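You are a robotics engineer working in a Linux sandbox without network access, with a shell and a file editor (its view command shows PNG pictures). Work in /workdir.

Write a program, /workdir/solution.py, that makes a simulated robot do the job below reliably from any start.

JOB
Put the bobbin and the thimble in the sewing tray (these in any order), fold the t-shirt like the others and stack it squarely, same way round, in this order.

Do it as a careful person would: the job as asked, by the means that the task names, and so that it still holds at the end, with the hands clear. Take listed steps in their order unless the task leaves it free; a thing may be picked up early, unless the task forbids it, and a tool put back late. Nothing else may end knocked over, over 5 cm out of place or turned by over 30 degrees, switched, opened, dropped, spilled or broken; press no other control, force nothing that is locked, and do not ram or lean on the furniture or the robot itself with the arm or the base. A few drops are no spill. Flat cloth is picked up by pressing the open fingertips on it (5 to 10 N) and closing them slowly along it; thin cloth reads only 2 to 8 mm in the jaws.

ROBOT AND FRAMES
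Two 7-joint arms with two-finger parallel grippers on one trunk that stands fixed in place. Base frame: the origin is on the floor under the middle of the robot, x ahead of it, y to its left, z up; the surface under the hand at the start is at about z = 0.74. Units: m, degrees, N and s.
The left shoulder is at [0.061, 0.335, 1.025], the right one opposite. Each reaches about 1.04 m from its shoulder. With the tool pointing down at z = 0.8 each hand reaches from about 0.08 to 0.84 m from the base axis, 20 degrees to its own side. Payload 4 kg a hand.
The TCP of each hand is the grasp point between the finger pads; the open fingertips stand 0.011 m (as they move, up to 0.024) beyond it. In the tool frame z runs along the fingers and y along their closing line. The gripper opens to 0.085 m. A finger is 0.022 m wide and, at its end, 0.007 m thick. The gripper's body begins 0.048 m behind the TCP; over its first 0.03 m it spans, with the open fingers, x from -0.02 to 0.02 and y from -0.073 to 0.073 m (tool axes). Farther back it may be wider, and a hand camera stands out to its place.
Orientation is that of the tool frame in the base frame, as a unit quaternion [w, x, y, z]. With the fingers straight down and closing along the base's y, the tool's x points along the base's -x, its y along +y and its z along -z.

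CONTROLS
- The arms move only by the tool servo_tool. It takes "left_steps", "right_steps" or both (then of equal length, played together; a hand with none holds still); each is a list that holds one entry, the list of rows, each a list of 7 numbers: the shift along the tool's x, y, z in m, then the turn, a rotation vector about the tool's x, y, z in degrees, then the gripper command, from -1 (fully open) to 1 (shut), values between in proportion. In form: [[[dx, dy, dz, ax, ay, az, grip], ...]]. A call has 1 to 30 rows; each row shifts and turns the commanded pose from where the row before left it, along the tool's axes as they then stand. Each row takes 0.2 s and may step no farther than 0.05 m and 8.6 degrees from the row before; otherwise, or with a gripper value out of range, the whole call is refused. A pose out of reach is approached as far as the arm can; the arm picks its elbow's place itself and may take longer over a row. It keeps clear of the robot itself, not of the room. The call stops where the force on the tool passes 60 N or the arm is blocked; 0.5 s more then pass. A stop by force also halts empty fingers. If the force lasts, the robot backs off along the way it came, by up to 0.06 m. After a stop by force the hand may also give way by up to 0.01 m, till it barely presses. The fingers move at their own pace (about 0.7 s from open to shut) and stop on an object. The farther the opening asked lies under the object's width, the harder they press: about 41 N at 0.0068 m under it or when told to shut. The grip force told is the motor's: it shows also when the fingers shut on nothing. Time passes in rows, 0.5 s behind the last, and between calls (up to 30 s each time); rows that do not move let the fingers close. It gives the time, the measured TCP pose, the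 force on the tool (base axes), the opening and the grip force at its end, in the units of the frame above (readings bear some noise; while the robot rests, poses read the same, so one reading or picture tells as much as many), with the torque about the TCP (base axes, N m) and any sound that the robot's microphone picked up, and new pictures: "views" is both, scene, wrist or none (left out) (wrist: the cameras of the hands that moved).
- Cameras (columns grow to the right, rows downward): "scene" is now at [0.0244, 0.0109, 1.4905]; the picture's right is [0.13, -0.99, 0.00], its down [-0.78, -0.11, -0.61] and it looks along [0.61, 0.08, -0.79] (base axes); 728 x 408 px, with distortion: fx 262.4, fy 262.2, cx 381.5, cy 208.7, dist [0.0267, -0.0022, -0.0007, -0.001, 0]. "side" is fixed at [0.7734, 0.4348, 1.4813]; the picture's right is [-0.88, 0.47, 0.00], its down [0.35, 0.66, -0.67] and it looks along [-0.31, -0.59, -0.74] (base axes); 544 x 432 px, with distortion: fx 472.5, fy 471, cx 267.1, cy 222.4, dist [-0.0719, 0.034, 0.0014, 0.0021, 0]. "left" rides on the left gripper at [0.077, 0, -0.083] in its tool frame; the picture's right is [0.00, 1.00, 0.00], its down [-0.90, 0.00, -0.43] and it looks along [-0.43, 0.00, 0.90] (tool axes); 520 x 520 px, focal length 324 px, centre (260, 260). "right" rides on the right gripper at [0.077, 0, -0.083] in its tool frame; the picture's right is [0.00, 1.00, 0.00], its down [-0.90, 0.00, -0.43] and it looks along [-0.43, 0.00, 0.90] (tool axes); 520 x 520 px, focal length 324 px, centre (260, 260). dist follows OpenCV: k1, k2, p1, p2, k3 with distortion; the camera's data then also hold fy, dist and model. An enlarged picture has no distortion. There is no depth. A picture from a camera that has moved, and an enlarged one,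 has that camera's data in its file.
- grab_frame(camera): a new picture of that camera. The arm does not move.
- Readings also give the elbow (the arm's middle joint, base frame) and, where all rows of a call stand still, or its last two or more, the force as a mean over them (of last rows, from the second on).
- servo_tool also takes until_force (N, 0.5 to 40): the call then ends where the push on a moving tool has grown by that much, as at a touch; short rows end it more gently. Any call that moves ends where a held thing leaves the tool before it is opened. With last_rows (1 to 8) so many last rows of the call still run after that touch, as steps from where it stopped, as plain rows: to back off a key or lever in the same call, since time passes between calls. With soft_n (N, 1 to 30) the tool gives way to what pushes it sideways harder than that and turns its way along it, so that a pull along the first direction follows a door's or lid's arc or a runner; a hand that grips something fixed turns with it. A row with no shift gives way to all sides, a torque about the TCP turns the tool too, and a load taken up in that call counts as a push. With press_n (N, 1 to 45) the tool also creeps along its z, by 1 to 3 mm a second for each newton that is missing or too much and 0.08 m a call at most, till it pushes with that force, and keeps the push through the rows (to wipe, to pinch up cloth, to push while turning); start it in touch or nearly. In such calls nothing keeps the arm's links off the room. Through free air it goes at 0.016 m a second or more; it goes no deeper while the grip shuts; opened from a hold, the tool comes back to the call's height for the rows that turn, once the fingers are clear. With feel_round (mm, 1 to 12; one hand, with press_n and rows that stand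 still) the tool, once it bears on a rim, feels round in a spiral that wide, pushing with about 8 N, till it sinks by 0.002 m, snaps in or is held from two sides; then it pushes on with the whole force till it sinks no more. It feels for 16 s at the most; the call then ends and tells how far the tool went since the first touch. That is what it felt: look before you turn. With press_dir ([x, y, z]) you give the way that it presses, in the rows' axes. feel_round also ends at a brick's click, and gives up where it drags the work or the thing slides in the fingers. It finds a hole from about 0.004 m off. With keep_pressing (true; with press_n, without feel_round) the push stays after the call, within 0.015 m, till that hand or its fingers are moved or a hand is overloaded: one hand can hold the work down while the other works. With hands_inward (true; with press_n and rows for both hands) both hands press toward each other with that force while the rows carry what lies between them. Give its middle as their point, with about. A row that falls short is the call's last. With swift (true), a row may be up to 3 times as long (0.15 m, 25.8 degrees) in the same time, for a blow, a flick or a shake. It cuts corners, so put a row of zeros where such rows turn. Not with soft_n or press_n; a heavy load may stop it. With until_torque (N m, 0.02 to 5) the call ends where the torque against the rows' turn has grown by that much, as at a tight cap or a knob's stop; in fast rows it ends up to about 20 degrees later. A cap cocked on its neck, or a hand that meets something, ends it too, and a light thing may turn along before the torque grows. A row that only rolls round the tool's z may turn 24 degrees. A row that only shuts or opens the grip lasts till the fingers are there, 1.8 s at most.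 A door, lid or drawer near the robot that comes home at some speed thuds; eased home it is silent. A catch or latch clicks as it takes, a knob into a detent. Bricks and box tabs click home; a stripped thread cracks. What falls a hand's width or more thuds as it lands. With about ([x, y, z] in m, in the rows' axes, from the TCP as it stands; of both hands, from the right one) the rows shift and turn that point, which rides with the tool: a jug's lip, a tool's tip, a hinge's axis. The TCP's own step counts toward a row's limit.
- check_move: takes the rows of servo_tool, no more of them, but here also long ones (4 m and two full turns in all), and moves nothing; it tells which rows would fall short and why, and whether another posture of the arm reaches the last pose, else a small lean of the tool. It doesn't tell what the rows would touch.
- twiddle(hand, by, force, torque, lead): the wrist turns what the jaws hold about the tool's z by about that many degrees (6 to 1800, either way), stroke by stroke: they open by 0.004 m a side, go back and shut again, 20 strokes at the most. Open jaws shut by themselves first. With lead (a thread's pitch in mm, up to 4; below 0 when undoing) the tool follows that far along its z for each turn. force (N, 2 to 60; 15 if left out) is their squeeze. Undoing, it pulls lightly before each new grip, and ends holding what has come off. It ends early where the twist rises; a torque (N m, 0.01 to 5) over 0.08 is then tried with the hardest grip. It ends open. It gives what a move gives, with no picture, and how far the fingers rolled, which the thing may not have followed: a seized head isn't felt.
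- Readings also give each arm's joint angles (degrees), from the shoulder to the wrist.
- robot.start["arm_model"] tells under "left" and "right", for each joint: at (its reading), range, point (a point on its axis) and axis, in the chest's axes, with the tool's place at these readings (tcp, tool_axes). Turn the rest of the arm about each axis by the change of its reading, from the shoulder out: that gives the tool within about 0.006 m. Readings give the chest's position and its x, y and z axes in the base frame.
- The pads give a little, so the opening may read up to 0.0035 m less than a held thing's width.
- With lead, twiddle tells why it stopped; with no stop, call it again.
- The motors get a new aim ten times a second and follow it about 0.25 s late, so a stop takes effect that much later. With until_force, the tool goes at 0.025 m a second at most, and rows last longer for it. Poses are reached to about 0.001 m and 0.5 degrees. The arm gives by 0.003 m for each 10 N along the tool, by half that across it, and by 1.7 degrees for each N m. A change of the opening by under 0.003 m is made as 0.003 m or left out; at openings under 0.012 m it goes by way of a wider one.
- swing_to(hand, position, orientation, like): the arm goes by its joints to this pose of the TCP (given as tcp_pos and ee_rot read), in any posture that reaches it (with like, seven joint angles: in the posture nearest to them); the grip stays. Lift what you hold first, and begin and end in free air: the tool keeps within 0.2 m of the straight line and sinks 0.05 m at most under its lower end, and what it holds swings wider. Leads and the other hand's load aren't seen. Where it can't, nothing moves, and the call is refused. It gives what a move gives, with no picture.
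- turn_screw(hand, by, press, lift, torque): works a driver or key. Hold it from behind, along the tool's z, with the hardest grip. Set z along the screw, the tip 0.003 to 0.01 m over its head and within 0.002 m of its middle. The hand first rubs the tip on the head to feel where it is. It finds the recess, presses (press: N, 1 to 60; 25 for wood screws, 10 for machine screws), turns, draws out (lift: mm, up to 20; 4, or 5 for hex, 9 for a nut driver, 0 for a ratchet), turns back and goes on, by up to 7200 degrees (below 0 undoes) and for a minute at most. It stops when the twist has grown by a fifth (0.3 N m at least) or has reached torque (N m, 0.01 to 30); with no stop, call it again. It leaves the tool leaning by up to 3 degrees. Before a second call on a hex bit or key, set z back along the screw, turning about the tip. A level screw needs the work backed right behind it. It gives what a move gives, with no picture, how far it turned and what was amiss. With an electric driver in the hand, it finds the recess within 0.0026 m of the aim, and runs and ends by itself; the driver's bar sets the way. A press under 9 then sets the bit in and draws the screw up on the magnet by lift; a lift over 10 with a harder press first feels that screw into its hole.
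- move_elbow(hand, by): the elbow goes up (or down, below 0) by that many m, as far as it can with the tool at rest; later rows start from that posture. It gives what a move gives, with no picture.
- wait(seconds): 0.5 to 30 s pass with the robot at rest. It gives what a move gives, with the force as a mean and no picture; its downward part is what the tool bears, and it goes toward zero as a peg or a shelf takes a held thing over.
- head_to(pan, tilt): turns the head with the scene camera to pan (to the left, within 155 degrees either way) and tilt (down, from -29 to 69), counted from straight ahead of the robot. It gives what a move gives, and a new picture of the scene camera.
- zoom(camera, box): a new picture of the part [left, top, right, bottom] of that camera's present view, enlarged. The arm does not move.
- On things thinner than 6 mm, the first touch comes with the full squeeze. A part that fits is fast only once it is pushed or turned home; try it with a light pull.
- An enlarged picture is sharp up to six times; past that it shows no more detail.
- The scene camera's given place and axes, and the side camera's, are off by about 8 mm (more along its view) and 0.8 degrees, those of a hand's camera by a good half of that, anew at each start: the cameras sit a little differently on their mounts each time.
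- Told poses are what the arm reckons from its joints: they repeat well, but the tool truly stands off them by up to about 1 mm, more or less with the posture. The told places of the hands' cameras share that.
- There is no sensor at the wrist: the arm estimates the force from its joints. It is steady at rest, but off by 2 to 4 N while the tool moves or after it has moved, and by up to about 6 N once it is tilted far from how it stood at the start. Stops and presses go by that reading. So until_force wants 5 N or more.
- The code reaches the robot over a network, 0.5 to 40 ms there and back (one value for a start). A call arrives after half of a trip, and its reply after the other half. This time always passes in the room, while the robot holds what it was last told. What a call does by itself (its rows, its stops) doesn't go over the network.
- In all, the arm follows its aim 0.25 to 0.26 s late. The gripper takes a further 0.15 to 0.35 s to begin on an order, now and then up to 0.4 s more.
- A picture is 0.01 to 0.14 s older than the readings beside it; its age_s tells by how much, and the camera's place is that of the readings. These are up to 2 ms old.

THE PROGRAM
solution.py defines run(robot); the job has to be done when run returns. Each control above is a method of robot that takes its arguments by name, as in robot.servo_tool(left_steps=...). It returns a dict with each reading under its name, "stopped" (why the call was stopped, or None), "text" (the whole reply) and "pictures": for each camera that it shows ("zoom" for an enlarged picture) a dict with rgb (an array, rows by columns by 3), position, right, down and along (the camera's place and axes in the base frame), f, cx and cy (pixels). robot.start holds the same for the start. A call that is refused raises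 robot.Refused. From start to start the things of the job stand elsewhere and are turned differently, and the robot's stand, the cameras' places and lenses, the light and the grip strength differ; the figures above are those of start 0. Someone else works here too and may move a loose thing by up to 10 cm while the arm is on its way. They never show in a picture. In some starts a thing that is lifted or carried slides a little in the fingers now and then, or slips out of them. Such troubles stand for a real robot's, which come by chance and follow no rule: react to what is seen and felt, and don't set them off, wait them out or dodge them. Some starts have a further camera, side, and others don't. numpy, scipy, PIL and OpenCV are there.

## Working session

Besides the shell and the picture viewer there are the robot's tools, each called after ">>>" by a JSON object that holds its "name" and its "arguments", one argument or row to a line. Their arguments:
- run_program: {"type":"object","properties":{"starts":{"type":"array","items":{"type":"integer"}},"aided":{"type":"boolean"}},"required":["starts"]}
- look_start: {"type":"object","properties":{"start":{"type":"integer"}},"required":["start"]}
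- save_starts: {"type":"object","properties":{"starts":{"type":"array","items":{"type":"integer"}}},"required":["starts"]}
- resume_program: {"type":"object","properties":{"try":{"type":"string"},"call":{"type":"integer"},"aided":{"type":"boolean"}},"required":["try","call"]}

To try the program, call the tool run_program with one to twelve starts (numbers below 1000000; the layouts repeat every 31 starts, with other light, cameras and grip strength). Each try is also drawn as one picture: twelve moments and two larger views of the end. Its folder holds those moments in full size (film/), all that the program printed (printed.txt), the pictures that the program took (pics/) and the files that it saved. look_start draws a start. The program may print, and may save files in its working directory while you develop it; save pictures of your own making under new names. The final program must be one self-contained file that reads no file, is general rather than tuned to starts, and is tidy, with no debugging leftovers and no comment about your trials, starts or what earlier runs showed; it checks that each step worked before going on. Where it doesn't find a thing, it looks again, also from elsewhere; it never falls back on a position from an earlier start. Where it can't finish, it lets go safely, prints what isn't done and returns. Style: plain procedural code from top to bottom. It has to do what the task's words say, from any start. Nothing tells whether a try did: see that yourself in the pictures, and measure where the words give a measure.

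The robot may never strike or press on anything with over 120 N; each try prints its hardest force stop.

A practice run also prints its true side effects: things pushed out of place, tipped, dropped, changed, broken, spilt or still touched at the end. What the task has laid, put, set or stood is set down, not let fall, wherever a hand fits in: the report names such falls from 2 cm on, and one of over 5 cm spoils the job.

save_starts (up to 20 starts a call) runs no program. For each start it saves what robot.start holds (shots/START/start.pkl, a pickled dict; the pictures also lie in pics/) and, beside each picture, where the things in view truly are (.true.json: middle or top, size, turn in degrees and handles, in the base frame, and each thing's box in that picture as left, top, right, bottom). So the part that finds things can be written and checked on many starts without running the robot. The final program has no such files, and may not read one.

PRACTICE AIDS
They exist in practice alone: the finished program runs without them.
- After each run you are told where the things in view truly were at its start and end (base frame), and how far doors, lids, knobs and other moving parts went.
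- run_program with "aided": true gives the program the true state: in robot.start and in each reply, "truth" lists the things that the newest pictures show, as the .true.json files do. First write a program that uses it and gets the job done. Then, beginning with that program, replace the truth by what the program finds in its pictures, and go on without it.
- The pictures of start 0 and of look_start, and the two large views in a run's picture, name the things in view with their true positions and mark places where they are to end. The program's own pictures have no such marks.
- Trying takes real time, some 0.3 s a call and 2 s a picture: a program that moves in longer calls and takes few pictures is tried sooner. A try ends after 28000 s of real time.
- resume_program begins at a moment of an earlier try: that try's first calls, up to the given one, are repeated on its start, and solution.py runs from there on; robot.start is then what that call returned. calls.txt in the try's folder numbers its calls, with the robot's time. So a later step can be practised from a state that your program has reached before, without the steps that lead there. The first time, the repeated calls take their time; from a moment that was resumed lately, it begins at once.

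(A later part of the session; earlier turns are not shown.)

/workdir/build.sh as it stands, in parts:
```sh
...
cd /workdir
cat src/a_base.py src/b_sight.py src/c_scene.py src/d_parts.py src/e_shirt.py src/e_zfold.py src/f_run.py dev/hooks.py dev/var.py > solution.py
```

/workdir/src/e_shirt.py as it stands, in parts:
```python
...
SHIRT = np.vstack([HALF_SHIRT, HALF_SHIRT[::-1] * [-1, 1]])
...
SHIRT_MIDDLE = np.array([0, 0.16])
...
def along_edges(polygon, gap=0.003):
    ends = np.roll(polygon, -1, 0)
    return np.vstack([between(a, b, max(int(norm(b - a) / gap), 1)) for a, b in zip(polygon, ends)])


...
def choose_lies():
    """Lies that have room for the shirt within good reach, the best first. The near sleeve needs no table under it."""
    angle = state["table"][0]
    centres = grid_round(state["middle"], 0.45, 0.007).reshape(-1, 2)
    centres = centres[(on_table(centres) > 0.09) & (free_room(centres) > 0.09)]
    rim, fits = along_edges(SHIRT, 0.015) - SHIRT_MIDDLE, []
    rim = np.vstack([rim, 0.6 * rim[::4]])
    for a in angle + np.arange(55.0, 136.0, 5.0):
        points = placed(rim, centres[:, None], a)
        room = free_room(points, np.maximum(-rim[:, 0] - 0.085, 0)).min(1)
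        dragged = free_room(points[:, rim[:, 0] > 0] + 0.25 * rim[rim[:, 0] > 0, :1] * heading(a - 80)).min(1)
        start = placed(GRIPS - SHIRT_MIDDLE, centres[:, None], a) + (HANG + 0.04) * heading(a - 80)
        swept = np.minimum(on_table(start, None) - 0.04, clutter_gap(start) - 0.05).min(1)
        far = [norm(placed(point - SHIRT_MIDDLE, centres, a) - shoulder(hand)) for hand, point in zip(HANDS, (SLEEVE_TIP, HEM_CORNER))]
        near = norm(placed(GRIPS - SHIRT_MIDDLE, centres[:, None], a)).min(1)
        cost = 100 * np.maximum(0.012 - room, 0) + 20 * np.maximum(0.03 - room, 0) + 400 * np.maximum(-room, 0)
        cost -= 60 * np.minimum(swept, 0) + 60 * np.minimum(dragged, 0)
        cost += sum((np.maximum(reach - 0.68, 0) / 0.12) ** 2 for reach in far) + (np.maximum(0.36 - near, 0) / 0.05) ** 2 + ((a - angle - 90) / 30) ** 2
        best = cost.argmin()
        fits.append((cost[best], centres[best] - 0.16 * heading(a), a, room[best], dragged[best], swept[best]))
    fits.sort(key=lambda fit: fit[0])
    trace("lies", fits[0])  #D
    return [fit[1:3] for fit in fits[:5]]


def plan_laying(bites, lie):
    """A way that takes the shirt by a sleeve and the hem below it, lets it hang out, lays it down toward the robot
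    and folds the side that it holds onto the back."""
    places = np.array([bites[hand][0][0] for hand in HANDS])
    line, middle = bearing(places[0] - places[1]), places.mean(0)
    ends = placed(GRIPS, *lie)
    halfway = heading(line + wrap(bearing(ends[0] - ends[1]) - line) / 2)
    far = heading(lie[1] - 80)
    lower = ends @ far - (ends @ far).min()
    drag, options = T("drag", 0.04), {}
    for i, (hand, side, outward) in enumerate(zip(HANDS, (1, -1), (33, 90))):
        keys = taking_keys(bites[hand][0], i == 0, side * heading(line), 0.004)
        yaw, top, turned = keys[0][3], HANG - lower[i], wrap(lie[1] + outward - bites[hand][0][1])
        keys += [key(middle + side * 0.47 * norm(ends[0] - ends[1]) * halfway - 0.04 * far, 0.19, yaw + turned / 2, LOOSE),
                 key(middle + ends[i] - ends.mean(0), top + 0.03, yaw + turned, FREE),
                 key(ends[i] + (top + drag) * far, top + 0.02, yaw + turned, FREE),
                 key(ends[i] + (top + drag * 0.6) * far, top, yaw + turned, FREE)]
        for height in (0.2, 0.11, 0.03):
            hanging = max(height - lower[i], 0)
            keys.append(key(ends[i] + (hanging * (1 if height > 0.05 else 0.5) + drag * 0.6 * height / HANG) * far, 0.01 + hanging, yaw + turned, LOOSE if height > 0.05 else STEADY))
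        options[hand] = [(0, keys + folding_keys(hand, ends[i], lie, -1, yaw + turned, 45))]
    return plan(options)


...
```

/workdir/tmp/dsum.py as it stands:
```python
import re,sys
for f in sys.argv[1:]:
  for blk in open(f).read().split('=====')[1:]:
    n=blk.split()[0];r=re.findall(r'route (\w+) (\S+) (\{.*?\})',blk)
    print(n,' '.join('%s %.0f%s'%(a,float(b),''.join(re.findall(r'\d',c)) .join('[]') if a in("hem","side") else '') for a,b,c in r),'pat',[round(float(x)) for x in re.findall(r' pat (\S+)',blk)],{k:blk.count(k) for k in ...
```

View /workdir/tmp/a.png

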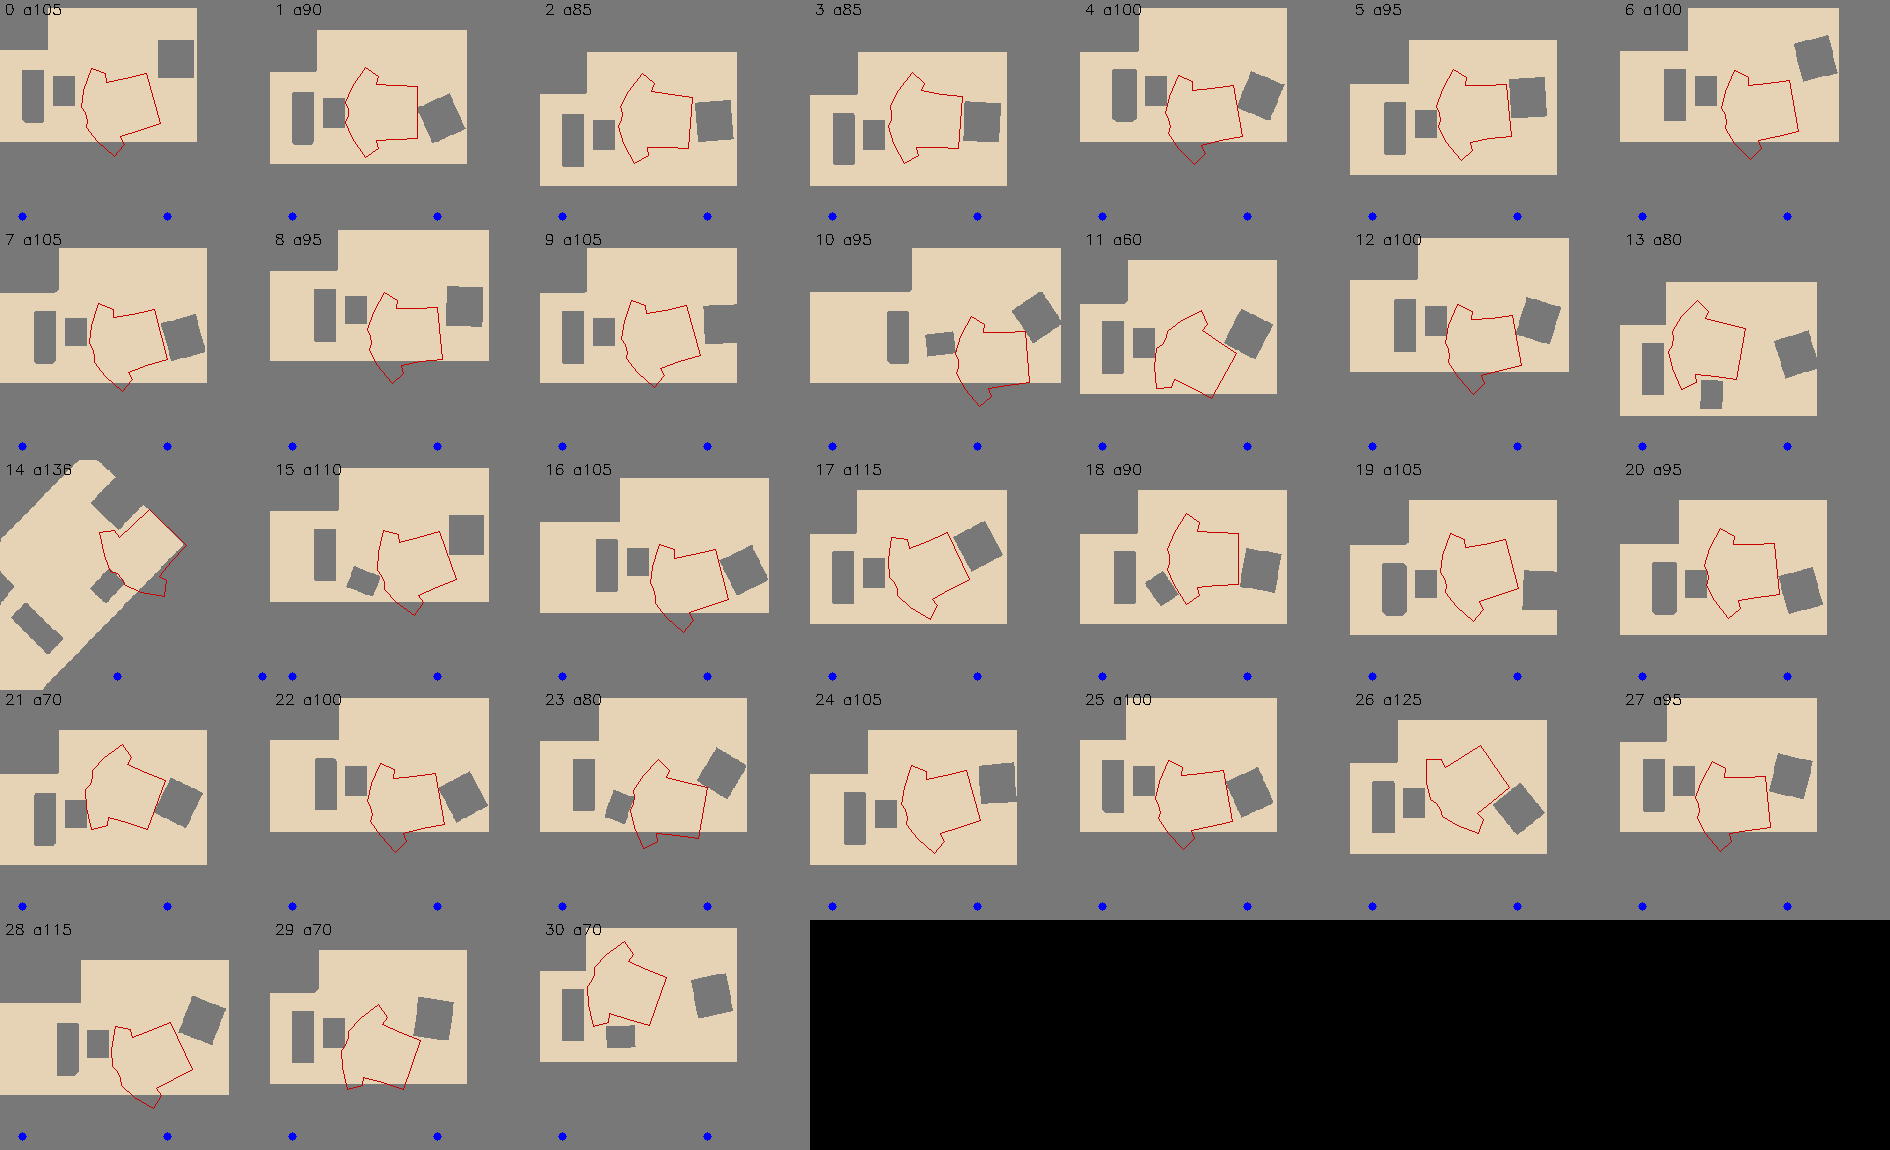

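```bash
cd /workdir && python3 - <<'E'
p='src/e_shirt.py';s=open(p).read()
s=s.replace('''    rim, fits = along_edges(SHIRT, 0.015) - SHIRT_MIDDLE, []
    rim = np.vstack([rim, 0.6 * rim[::4]])
    for a in angle + np.arange(55.0, 136.0, 5.0):''','''    rim, fits = np.maximum(along_edges(SHIRT, 0.015), [-0.125, 0]) - SHIRT_MIDDLE, []
    rim = np.vstack([rim, 0.6 * rim[::4]])
    for a in angle + np.arange(45.0, 136.0, 5.0):''')
s=s.replace("for height in (0.2, 0.11, 0.03):","for height in (0.2, 0.11, 0.035):")
open(p,'w').write(s)
E
./build.sh; (python3 tmp/dry.py 24 30 > tmp/d1.txt 2>&1 & python3 tmp/dry.py 10 12 > tmp/d2.txt 2>&1; wait); python3 tmp/dsum.py tmp/d1.txt tmp/d2.txt; grep -A2 -E "lies|route (lay|side)" tmp/d1.txt | cut -c1-260 | head -20
```

```text
24 lay 5 side 8[00] hem 8[00] stack 4 pat [0] {}
30 lay 39 side 12[10] first 17 hem 17[00] stack 5 pat [0] {}
10 lay 18 side 35[10] first 21 slide 11 hem 9[00] first 1158 slide 0 stack 6 pat [0] {}
12 lay 10 side 12[00] first 31 slide 0 hem 20[10] first 1024 slide 0 stack 4 pat [0] {}
59 lies (0.6959 [ 0.564 -0.312] 105 0.0252 0.02039 0.00858)
67 route lay 4.641 {'left': 0, 'right': 0} real 11 None
67     left (-8,0,0) (-8,-0,0) (-8,0,6) (-8,-0,1) (20,1,-1) (46,6,-1) (43,23,-7) (42,20,-4) (47,-8,10) (48,-2,2) (48,-1,1) (48,-7,-2) (48,-19,-5) (48,-35,-11) (48,-34,-16) (48,-32,-16) (46,-29,-17)
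67     right (-317,0,-2) (-317,1,-1) (-316,2,1) (-315,5,5) (-285,-0,1) (-255,-2,-1) (-252,28,6) (-252,24,4) (-254,3,-0) (-255,-0,0) (-255,-0,0) (-255,-7,-2) (-255,-19,-5) (-255,-37,-10) (-255,-42,-12) (-255,-39,-11) (-255,-32,-10)
--
100 route side 8.243 {'left': 0, 'right': 0} real 14 (-20 15)
100     left (248,6,2) (251,-1,-5) (250,1,-3) (250,1,-2) (250,1,-2) (251,8,2) (250,18,10) (250,34,15) (249,36,13) (250,33,12) (249,33,16)
100     right (-254,-0,2) (-254,-0,1) (-255,-0,1) (-255,-0,0) (-255,-1,1) (-255,5,4) (-255,13,9) (-255,17,15) (-254,16,19) (-254,17,19) (-255,26,19)
--
60 lies (4.454 [ 0.68 -0.14] 80 0.01209 0.03609 -0.0007368)
67 route lay 38.94 {'left': 0, 'right': 0} real 19 None
67 worst (l.reach 0.0@6)
67     left (-16,4,2) (-15,4,-1) (-16,6,-1) (-18,16,-7) (2,4,-4) (21,0,-19) (34,54,-14) (30,50,-17) (24,10,-10) (23,0,-3) (23,-3,3) (23,-9,10) (23,-14,4) (23,-9,-5) (20,0,0) (20,3,-1) (23,4,-10)
--
101 route side 12.2 {'left': 1, 'right': 0} real 21 (47 -10)
101     left (139,30,-14) (140,26,-22) (138,29,-12) (137,29,-10) (137,30,-10) (137,22,-7) (137,15,-3) (137,33,-3) (137,29,1) (137,29,1) (137,35,-4)
101     right (-280,7,0) (-280,6,0) (-281,7,5) (-282,4,14) (-280,6,4) (-280,8,-1) (-280,19,-5) (-280,34,-11) (-280,38,-18) (-280,37,-17) (-280,41,-13)
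```

```bash
cd /workdir && ls && wc -l src/*.py dev/*.py && cat dev/var.py && cat src/e_shirt.py
```

```text
__pycache__
build.sh
bx.sh
dev
dry.sh
dry2.sh
pics
runs
shots
solution.py
src
src_029
src_034
src_035
src_old
start0
tmp
   473 src/a_base.py
   165 src/b_sight.py
   235 src/c_scene.py
   131 src/d_parts.py
   309 src/e_shirt.py
   273 src/e_zfold.py
    26 src/f_run.py
    44 dev/e1.py
    39 dev/e2.py
    55 dev/e3.py
    33 dev/e3a.py
    82 dev/e4.py
    58 dev/e5.py
    45 dev/exp.py
    77 dev/hooks.py
    36 dev/k1.py
   107 dev/lib0.py
    38 dev/lib1.py
    40 dev/lib2.py
     2 dev/var.py
   149 dev/x0.py
  2417 total
def variant(v,known):
    return {'hs':[(0.06,0.07,0.04,0.022),(0.05,0.055,0.035,0.018),(0.065,0.08,0.055,0.035)][v%3],'sum_h':[0.16,0.145][v//3%2],'hh':[(0.022,0.028,0.022,0.01),(0.03,0.04,0.03,0.016)][v//6%2]}


# ---------------------------------------------------------------- seeing the shirt

# The flat shirt's outline in shirt coordinates: across from its middle line, and up from its hem.
HALF_SHIRT = np.array([(0.117, 0), (0.121, 0.1), (0.128, 0.188), (0.165, 0.18), (0.206, 0.238), (0.12, 0.295), (0.046, 0.326), (0.018, 0.315)])
SHIRT = np.vstack([HALF_SHIRT, HALF_SHIRT[::-1] * [-1, 1]])
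HEM_CORNER, SLEEVE_TIP = HALF_SHIRT[0], HALF_SHIRT[4]
SHIRT_MIDDLE = np.array([0, 0.16])

# A "lie" tells how the shirt lies: where the middle of its hem is, and the direction of its collar.


def placed(points, origin, angle):
    """Shirt coordinates on the table."""
    points = np.asarray(points, float)
    return origin + points[..., :1] * heading(angle - 90) + points[..., 1:2] * heading(angle)


def unplaced(points, origin, angle):
    return (points - origin) @ np.array([heading(angle - 90), heading(angle)]).T


def along_edges(polygon, gap=0.003):
    ends = np.roll(polygon, -1, 0)
    return np.vstack([between(a, b, max(int(norm(b - a) / gap), 1)) for a, b in zip(polygon, ends)])


def shirt_outline(views, near, level, on_pile=False):
    """The outline of the largest piece of cloth near that place, anticlockwise in steps of 1 mm, or None."""
    grid = grid_round(near, 0.33, 0.001)
    cloth = agreed(views, "cloth", at_height(grid, level)) > 0.5 if views else np.zeros(grid.shape[:2], bool)
    cloth &= on_table(grid, 0.05) > 0
    if not on_pile:
        hidden = True
        for view in views:
            gaps = [box_gap(behind(view, grid, level, height), state["pile"]) for height in (0.005, PILE_HEIGHT)]
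            hidden &= (np.minimum(*gaps) < 0.006) | np.isnan(sample(view, "cloth", at_height(grid, level)))
        cloth &= ~hidden
    cloth = cv2.morphologyEx(cloth.astype(np.uint8), cv2.MORPH_OPEN, np.ones((4, 4) if on_pile else (5, 5)))
    outlines = [o for o in cv2.findContours(cloth, cv2.RETR_EXTERNAL, cv2.CHAIN_APPROX_NONE)[0] if cv2.contourArea(o) > 5000]
    if not outlines:
        return None
    columns, rows = max(outlines, key=cv2.contourArea)[:, 0].T
    points = ndimage.gaussian_filter1d(grid[rows, columns], 1.2, axis=0, mode="wrap")
    if cv2.contourArea(points.astype(np.float32), oriented=True) < 0:
        points = points[::-1]
    run = np.r_[0, np.cumsum(norm(np.diff(points, axis=0)))]
    return np.stack([np.interp(np.arange(0, run[-1], 0.001), run, values) for values in points.T], -1)


def see_shirt(robot, near, angle, distance, level, on_pile=False):
    """Looks at the shirt from both sides of that direction, and from elsewhere if need be. Gives outline and views."""
    for wider in (0.0, 0.1, 0.2):
        views = []
        for side in (-1, 1):
            way = side * heading(angle + 450 * wider)
            views += look(robot, near + (0.03 + wider) * way, distance, angle, -12 * way)
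        outline = shirt_outline(views, near, level, on_pile)
        if outline is not None:
            return outline, views
    raise GiveUp("the shirt is not to be seen")


def fit_shape(shape, outline, lie=None):
    """Lays the shape's points on the outline, from the given lie or else from all round. Gives the lie and how far
    each point is from the outline."""
    tree, fits = cKDTree(outline), []
    starts = [lie] if lie else [(outline.mean(0) - placed(shape.mean(0), 0, a), a) for a in np.arange(0.0, 360.0, 30.0)]
    for origin, angle in starts:
        for _ in range(40):
            points = placed(shape, origin, angle)
            misses, nearest = tree.query(points)
            weights = 1 / (1 + (misses / (2 * np.median(misses) + 0.001)) ** 2)
            a, b = np.average(points, 0, weights), np.average(outline[nearest], 0, weights)
            p, q = points - a, outline[nearest] - b
            change = np.degrees(np.arctan2(weights @ (p[:, 0] * q[:, 1] - p[:, 1] * q[:, 0]), weights @ (p * q).sum(1)))
            origin, angle = placed(origin - a, b, change + 90), angle + change
        fits.append((misses.mean() + cKDTree(points).query(outline[::3])[0].mean(), (origin, wrap(angle)), misses))
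    return min(fits, key=lambda fit: fit[0])[1:]


def corners_of(outline, span=18):
    """The outline's outward corners, sharpest first: how far it turns there, its tip and its two edges' directions."""
    back, ahead = np.roll(outline, span, 0) - outline, np.roll(outline, -span, 0) - outline
    turns = wrap(bearing(ahead) - bearing(-back))
    peaks = np.nonzero((turns == ndimage.maximum_filter1d(turns, 2 * span, mode="wrap")) & (turns > 35))[0]
    corners = []
    for i in peaks[np.argsort(-turns[peaks])]:
        edges = [bearing(outline[(i + way * (span + 4)) % len(outline)] - outline[(i + way * 4) % len(outline)]) for way in (-1, 1)]
        corners.append((turns[i], outline[i], edges))
    return corners


# A "bite" is a place to pinch an edge: the middle between the open fingers, the direction out of the cloth, and the
# opening. The outer finger comes down just beside the cloth.

def bite_at(outline, point, outward, width, deeper=0.0):
    local = unplaced(outline, point, outward)
    near = (abs(local[:, 0]) < 0.005) & (abs(local[:, 1]) < 0.035)
    edge = local[near, 1][np.argsort(abs(local[near, 1]))[:10]].mean() if near.any() else 0.0
    return point + (edge + 0.003 - deeper - width / 2) * heading(outward), outward, width


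def corner_bites(outline, corner, width, inset, deeper=0.0):
    """The bites on the two edges of a corner."""
    _, tip, edges = corner
    return [bite_at(outline, tip + inset * heading(edge), edge + way, width, deeper) for edge, way in zip(edges, (90, -90))]


def crowding(bite):
    """A cost for a bite whose outer finger comes down close to the tray or the pile."""
    place, outward, width = bite
    finger = place + (width / 2 + 0.005) * heading(outward) + np.outer([-0.011, 0.011], heading(outward + 90))
    return 1500 * max(0.015 - min(box_gap(finger, state[name]).min() for name in ("tray", "pile")), 0)


def seen_closer(views, outline, corner):
    """The outline and the corner as the camera nearest to that corner shows them."""
    view = min(views, key=lambda view: norm(view["position"][:2] - corner[1]))
    own = shirt_outline([view], outline.mean(0), 0.003)
    same = [other for other in corners_of(own) if norm(other[1] - corner[1]) < 0.012] if own is not None else []
    return (own, same[0]) if same else (outline, corner)


# ---------------------------------------------------------------- holding cloth

HOLDING = 0.00135            # the least opening of fingers that have cloth between them


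def pinch(robot, hand, where, bite, force=7):
    """Presses the open fingers on the cloth and shuts them; after a miss, again a little farther in."""
    _, outward, width = bite
    for attempt in range(3):
        if attempt:
            width, where = width + 0.005, where - np.r_[0.005 * heading(outward), 0, 0, 0, 0]
            hold_still(robot, {hand: width})
            glide(robot, {hand: [raised(here(hand), 0.015), raised(where, 0.015), where]}, 0.02)
        hold_still(robot, {hand: width}, 2, press_n=force + 2 * attempt)
        hold_still(robot, {hand: 0}, press_n=force + 2 * attempt)
        trace("pinch", hand, here(hand), opening(hand), state["now"][hand + "_grip_force"])  #D
        if opening(hand) >= HOLDING:
            return True
    return False


def taking_keys(bite, first, away, height):
    """The four keys by which one of two hands comes to its bite: the first hand pinches at key 1, the second at
    key 3, and each keeps off in the direction away meanwhile."""
    place, outward, _ = bite
    yaw, aside = outward + 90, place + 0.05 * away
    if first:
        return [key(place, 0.11, yaw, LOOSE), key(place, height, yaw, PINCH),
                key(place, height + 0.006, yaw, LOOSE), key(place, height + 0.006, yaw, LOOSE)]
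    return [key(aside, 0.14, yaw, FREE), key(aside, 0.12, yaw, FREE), key(place, 0.06, yaw, LOOSE), key(place, height, yaw, PINCH)]


def take_cloth(robot, route, bites, burrowing=()):
    """Sets out on a route that begins with the taking keys, and pinches. A burrowing hand comes in low from beside
    its bite, under what overhangs it. Gives the route's spots, or None after a miss."""
    spots = set_out(robot, route)
    hold_still(robot, {hand: bites[hand][route[3][hand]][2] for hand in spots})
    for hand, (first, last) in zip(spots, ((1, 2), (2, 4))):
        where = spots[hand][last - 1]
        lean = norm(where[4:])
        where[:3] += np.r_[0.007 * where[4:] / max(lean, 15), 0.011 * np.sin(np.radians(lean))]
        bite = bites[hand][route[3][hand]]
        beside = np.r_[0.014 * (hand in burrowing) * heading(bite[1]), 0, 0, 0, 0]
        coming = np.array([raised(beside, 0.03), raised(beside, 0.002 if hand in burrowing else 0.01)])
        legs = {h: np.insert(way, -1, way[-1] + coming * (h == hand), 0) for h, way in stretch_of(spots, first, last).items()}
        if glide(robot, legs) or here(hand)[2] > where[2] + 0.02 or not pinch(robot, hand, where, bite):
            let_go(robot, spots)
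            return None
    return spots


def carry(robot, goals, step=0.03):
    """Moves hands that hold cloth; tells whether all still do at the end."""
    stopped = glide(robot, goals, step)
    trace("carry", stopped, [opening(hand) for hand in goals])  #D
    return not stopped and all(opening(hand) > HOLDING / 2 for hand in goals)


def let_go(robot, hands, onward=None, width=0.02):
    """Opens the fingers a little and leaves by the given spots, or else straight up."""
    hold_still(robot, {hand: width for hand in hands})
    glide(robot, onward or {hand: [raised(here(hand), max(TABLE_Z + 0.1 - here(hand)[2], 0.02))] for hand in hands}, 0.025)
    hold_still(robot, {hand: 0.06 for hand in hands})


def leaving_keys(last, comb=None):
    """Back along the fingers or else low along the level vector comb, to lay the pinched edge down; then up."""
    back = drawn_back(last, 0.025) if comb is None else raised(last, T("combup", 0.01)) + np.r_[comb, np.zeros(7)]
    return [back, np.r_[back[:2], back[2] + 0.11, back[3:6], FREE]]


def folding_keys(hand, start, lie, side, yaw, lean):
    """The keys that carry the sleeve (left hand) or the hem's corner (right hand) from its place in the flat shirt
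    over onto the back, and leave it there."""
    mirror, heights = {"left": (T("sum_s", 0.18), T("hs", (0.06, 0.07, 0.04, 0.022))), "right": (T("sum_h", 0.155), T("hh", (0.022, 0.028, 0.022, 0.01)))}[hand]
    across, up = unplaced(start, *lie)
    end, outward = placed((side * mirror - across, up), *lie), side * heading(lie[1] - 90)
    keys = [key(start + (end - start) * share, height, yaw, give, part * lean * outward) for height, (share, part, give) in
            zip(heights, ((0.25, 0.15, STEADY), (0.5, 0.45, STEADY), (0.8, 0.85, STEADY), (1, 1, FIRM)))]
    return keys + leaving_keys(keys[-1])


# ---------------------------------------------------------------- laying the shirt out

GRIPS = np.array([(-0.194, 0.239), (-0.106, 0.011)])      # where a sleeve and the hem below it are held
HANG = 0.395                 # height of the hands from which the shirt just reaches the table


def free_room(points, overhang=0.0):
    """How far the points lie inside the free part of the table."""
    return np.minimum.reduce([on_table(points, overhang), on_table(points, None) - 0.04, clutter_gap(points),
                              box_gap(points, state["tray"]), box_gap(points, state["pile"])])


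def choose_lies():
    """Lies that have room for the shirt within good reach, the best first. The near sleeve needs no table under it."""
    angle = state["table"][0]
    centres = grid_round(state["middle"], 0.45, 0.007).reshape(-1, 2)
    centres = centres[(on_table(centres) > 0.09) & (free_room(centres) > 0.09)]
    rim, fits = np.maximum(along_edges(SHIRT, 0.015), [-0.125, 0]) - SHIRT_MIDDLE, []
    rim = np.vstack([rim, 0.6 * rim[::4]])
    for a in angle + np.arange(45.0, 136.0, 5.0):
        points = placed(rim, centres[:, None], a)
        room = free_room(points, np.maximum(-rim[:, 0] - 0.085, 0)).min(1)
        dragged = free_room(points[:, rim[:, 0] > 0] + 0.25 * rim[rim[:, 0] > 0, :1] * heading(a - 80)).min(1)
        start = placed(GRIPS - SHIRT_MIDDLE, centres[:, None], a) + (HANG + 0.04) * heading(a - 80)
        swept = np.minimum(on_table(start, None) - 0.04, clutter_gap(start) - 0.05).min(1)
        far = [norm(placed(point - SHIRT_MIDDLE, centres, a) - shoulder(hand)) for hand, point in zip(HANDS, (SLEEVE_TIP, HEM_CORNER))]
        near = norm(placed(GRIPS - SHIRT_MIDDLE, centres[:, None], a)).min(1)
        cost = 100 * np.maximum(0.012 - room, 0) + 20 * np.maximum(0.03 - room, 0) + 400 * np.maximum(-room, 0)
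        cost -= 60 * np.minimum(swept, 0) + 60 * np.minimum(dragged, 0)
        cost += sum((np.maximum(reach - 0.68, 0) / 0.12) ** 2 for reach in far) + (np.maximum(0.36 - near, 0) / 0.05) ** 2 + ((a - angle - 90) / 30) ** 2
        best = cost.argmin()
        fits.append((cost[best], centres[best] - 0.16 * heading(a), a, room[best], dragged[best], swept[best]))
    fits.sort(key=lambda fit: fit[0])
    trace("lies", fits[0])  #D
    return [fit[1:3] for fit in fits[:5]]


def plan_laying(bites, lie):
    """A way that takes the shirt by a sleeve and the hem below it, lets it hang out, lays it down toward the robot
    and folds the side that it holds onto the back."""
    places = np.array([bites[hand][0][0] for hand in HANDS])
    line, middle = bearing(places[0] - places[1]), places.mean(0)
    ends = placed(GRIPS, *lie)
    halfway = heading(line + wrap(bearing(ends[0] - ends[1]) - line) / 2)
    far = heading(lie[1] - 80)
    lower = ends @ far - (ends @ far).min()
    drag, options = T("drag", 0.04), {}
    for i, (hand, side, outward) in enumerate(zip(HANDS, (1, -1), (33, 90))):
        keys = taking_keys(bites[hand][0], i == 0, side * heading(line), 0.004)
        yaw, top, turned = keys[0][3], HANG - lower[i], wrap(lie[1] + outward - bites[hand][0][1])
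        keys += [key(middle + side * 0.47 * norm(ends[0] - ends[1]) * halfway - 0.04 * far, 0.19, yaw + turned / 2, LOOSE),
                 key(middle + ends[i] - ends.mean(0), top + 0.03, yaw + turned, FREE),
                 key(ends[i] + (top + drag) * far, top + 0.02, yaw + turned, FREE),
                 key(ends[i] + (top + drag * 0.6) * far, top, yaw + turned, FREE)]
        for height in (0.2, 0.11, 0.035):
            hanging = max(height - lower[i], 0)
            keys.append(key(ends[i] + (hanging * (1 if height > 0.05 else 0.5) + drag * 0.6 * height / HANG) * far, 0.01 + hanging, yaw + turned, LOOSE if height > 0.05 else STEADY))
        options[hand] = [(0, keys + folding_keys(hand, ends[i], lie, -1, yaw + turned, 45))]
    return plan(options)


def lay_out(robot, route, bites):
    spots = take_cloth(robot, route, bites, ["left"])
    if spots is None:
        return
    if carry(robot, stretch_of(spots, 4, 7), 0.04):
        note(robot.wait(seconds=3.5))
        if carry(robot, stretch_of(spots, 7, 11), 0.026) and carry(robot, stretch_of(spots, 11, 15), 0.02):
            return let_go(robot, HANDS, stretch_of(spots, 15))
    glide(robot, stretch_of(spots, 10, 11), 0.03)
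    let_go(robot, HANDS)


def spread_shirt(robot):
    """Gets the shirt to lie flat on its front with its near side folded in. Gives its lie and outline."""
    lies = choose_lies()
    near, rim = state["heap"], along_edges(SHIRT)
    rim = rim[rim[:, 0] > -0.055]
    for attempt in range(4):
        outline, views = see_shirt(robot, near, state["table"][0] + 90, 0.3, 0.003)
        corners = corners_of(outline)
        pairs = [(a, b) for a, b in itertools.permutations(corners[:5], 2)
                 if (a[1] - b[1]) @ heading(state["table"][0] + 90) > 0 and norm(a[1] - b[1]) > 0.12]
        if not pairs:
            raise GiveUp("the shirt shows no corners to take it by")
        pair = max(pairs, key=lambda pair: pair[0][0] + pair[1][0] - 300 * (pair[0][1] + pair[1][1]) @ heading(state["table"][0]))
        trace_top("heap", views, outline, [c[1] for c in pair], [c[0] for c in corners])  #D
        bites = {hand: corner_bites(*seen_closer(views, outline, corner), *sizes)[:1]
                 for hand, corner, sizes in zip(HANDS, pair, ((0.02, 0.011, 0.0015), (0.028, 0.013, 0.0)))}
        for lie in lies:
            route = plan_laying(bites, lie)
            trace_route("lay", route)  #D
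            if route[0] < UNSAFE:
                break
        lay_out(robot, route, bites)
        outline, views = see_shirt(robot, placed(SHIRT_MIDDLE + (0.05, 0), *lie), lie[1], 0.4, 0.004)
        lie, misses = fit_shape(rim, outline, lie)
        trace_top("side-1", views, outline, placed(rim, *lie), (lie, misses.mean(), misses.max(), widths_of(outline, lie, np.arange(0.02, 0.3, 0.045)).T))  #D
        if misses.mean() < 0.012:
            return lie, outline
        near = outline.mean(0)
    raise GiveUp("the shirt would not lie flat")
```

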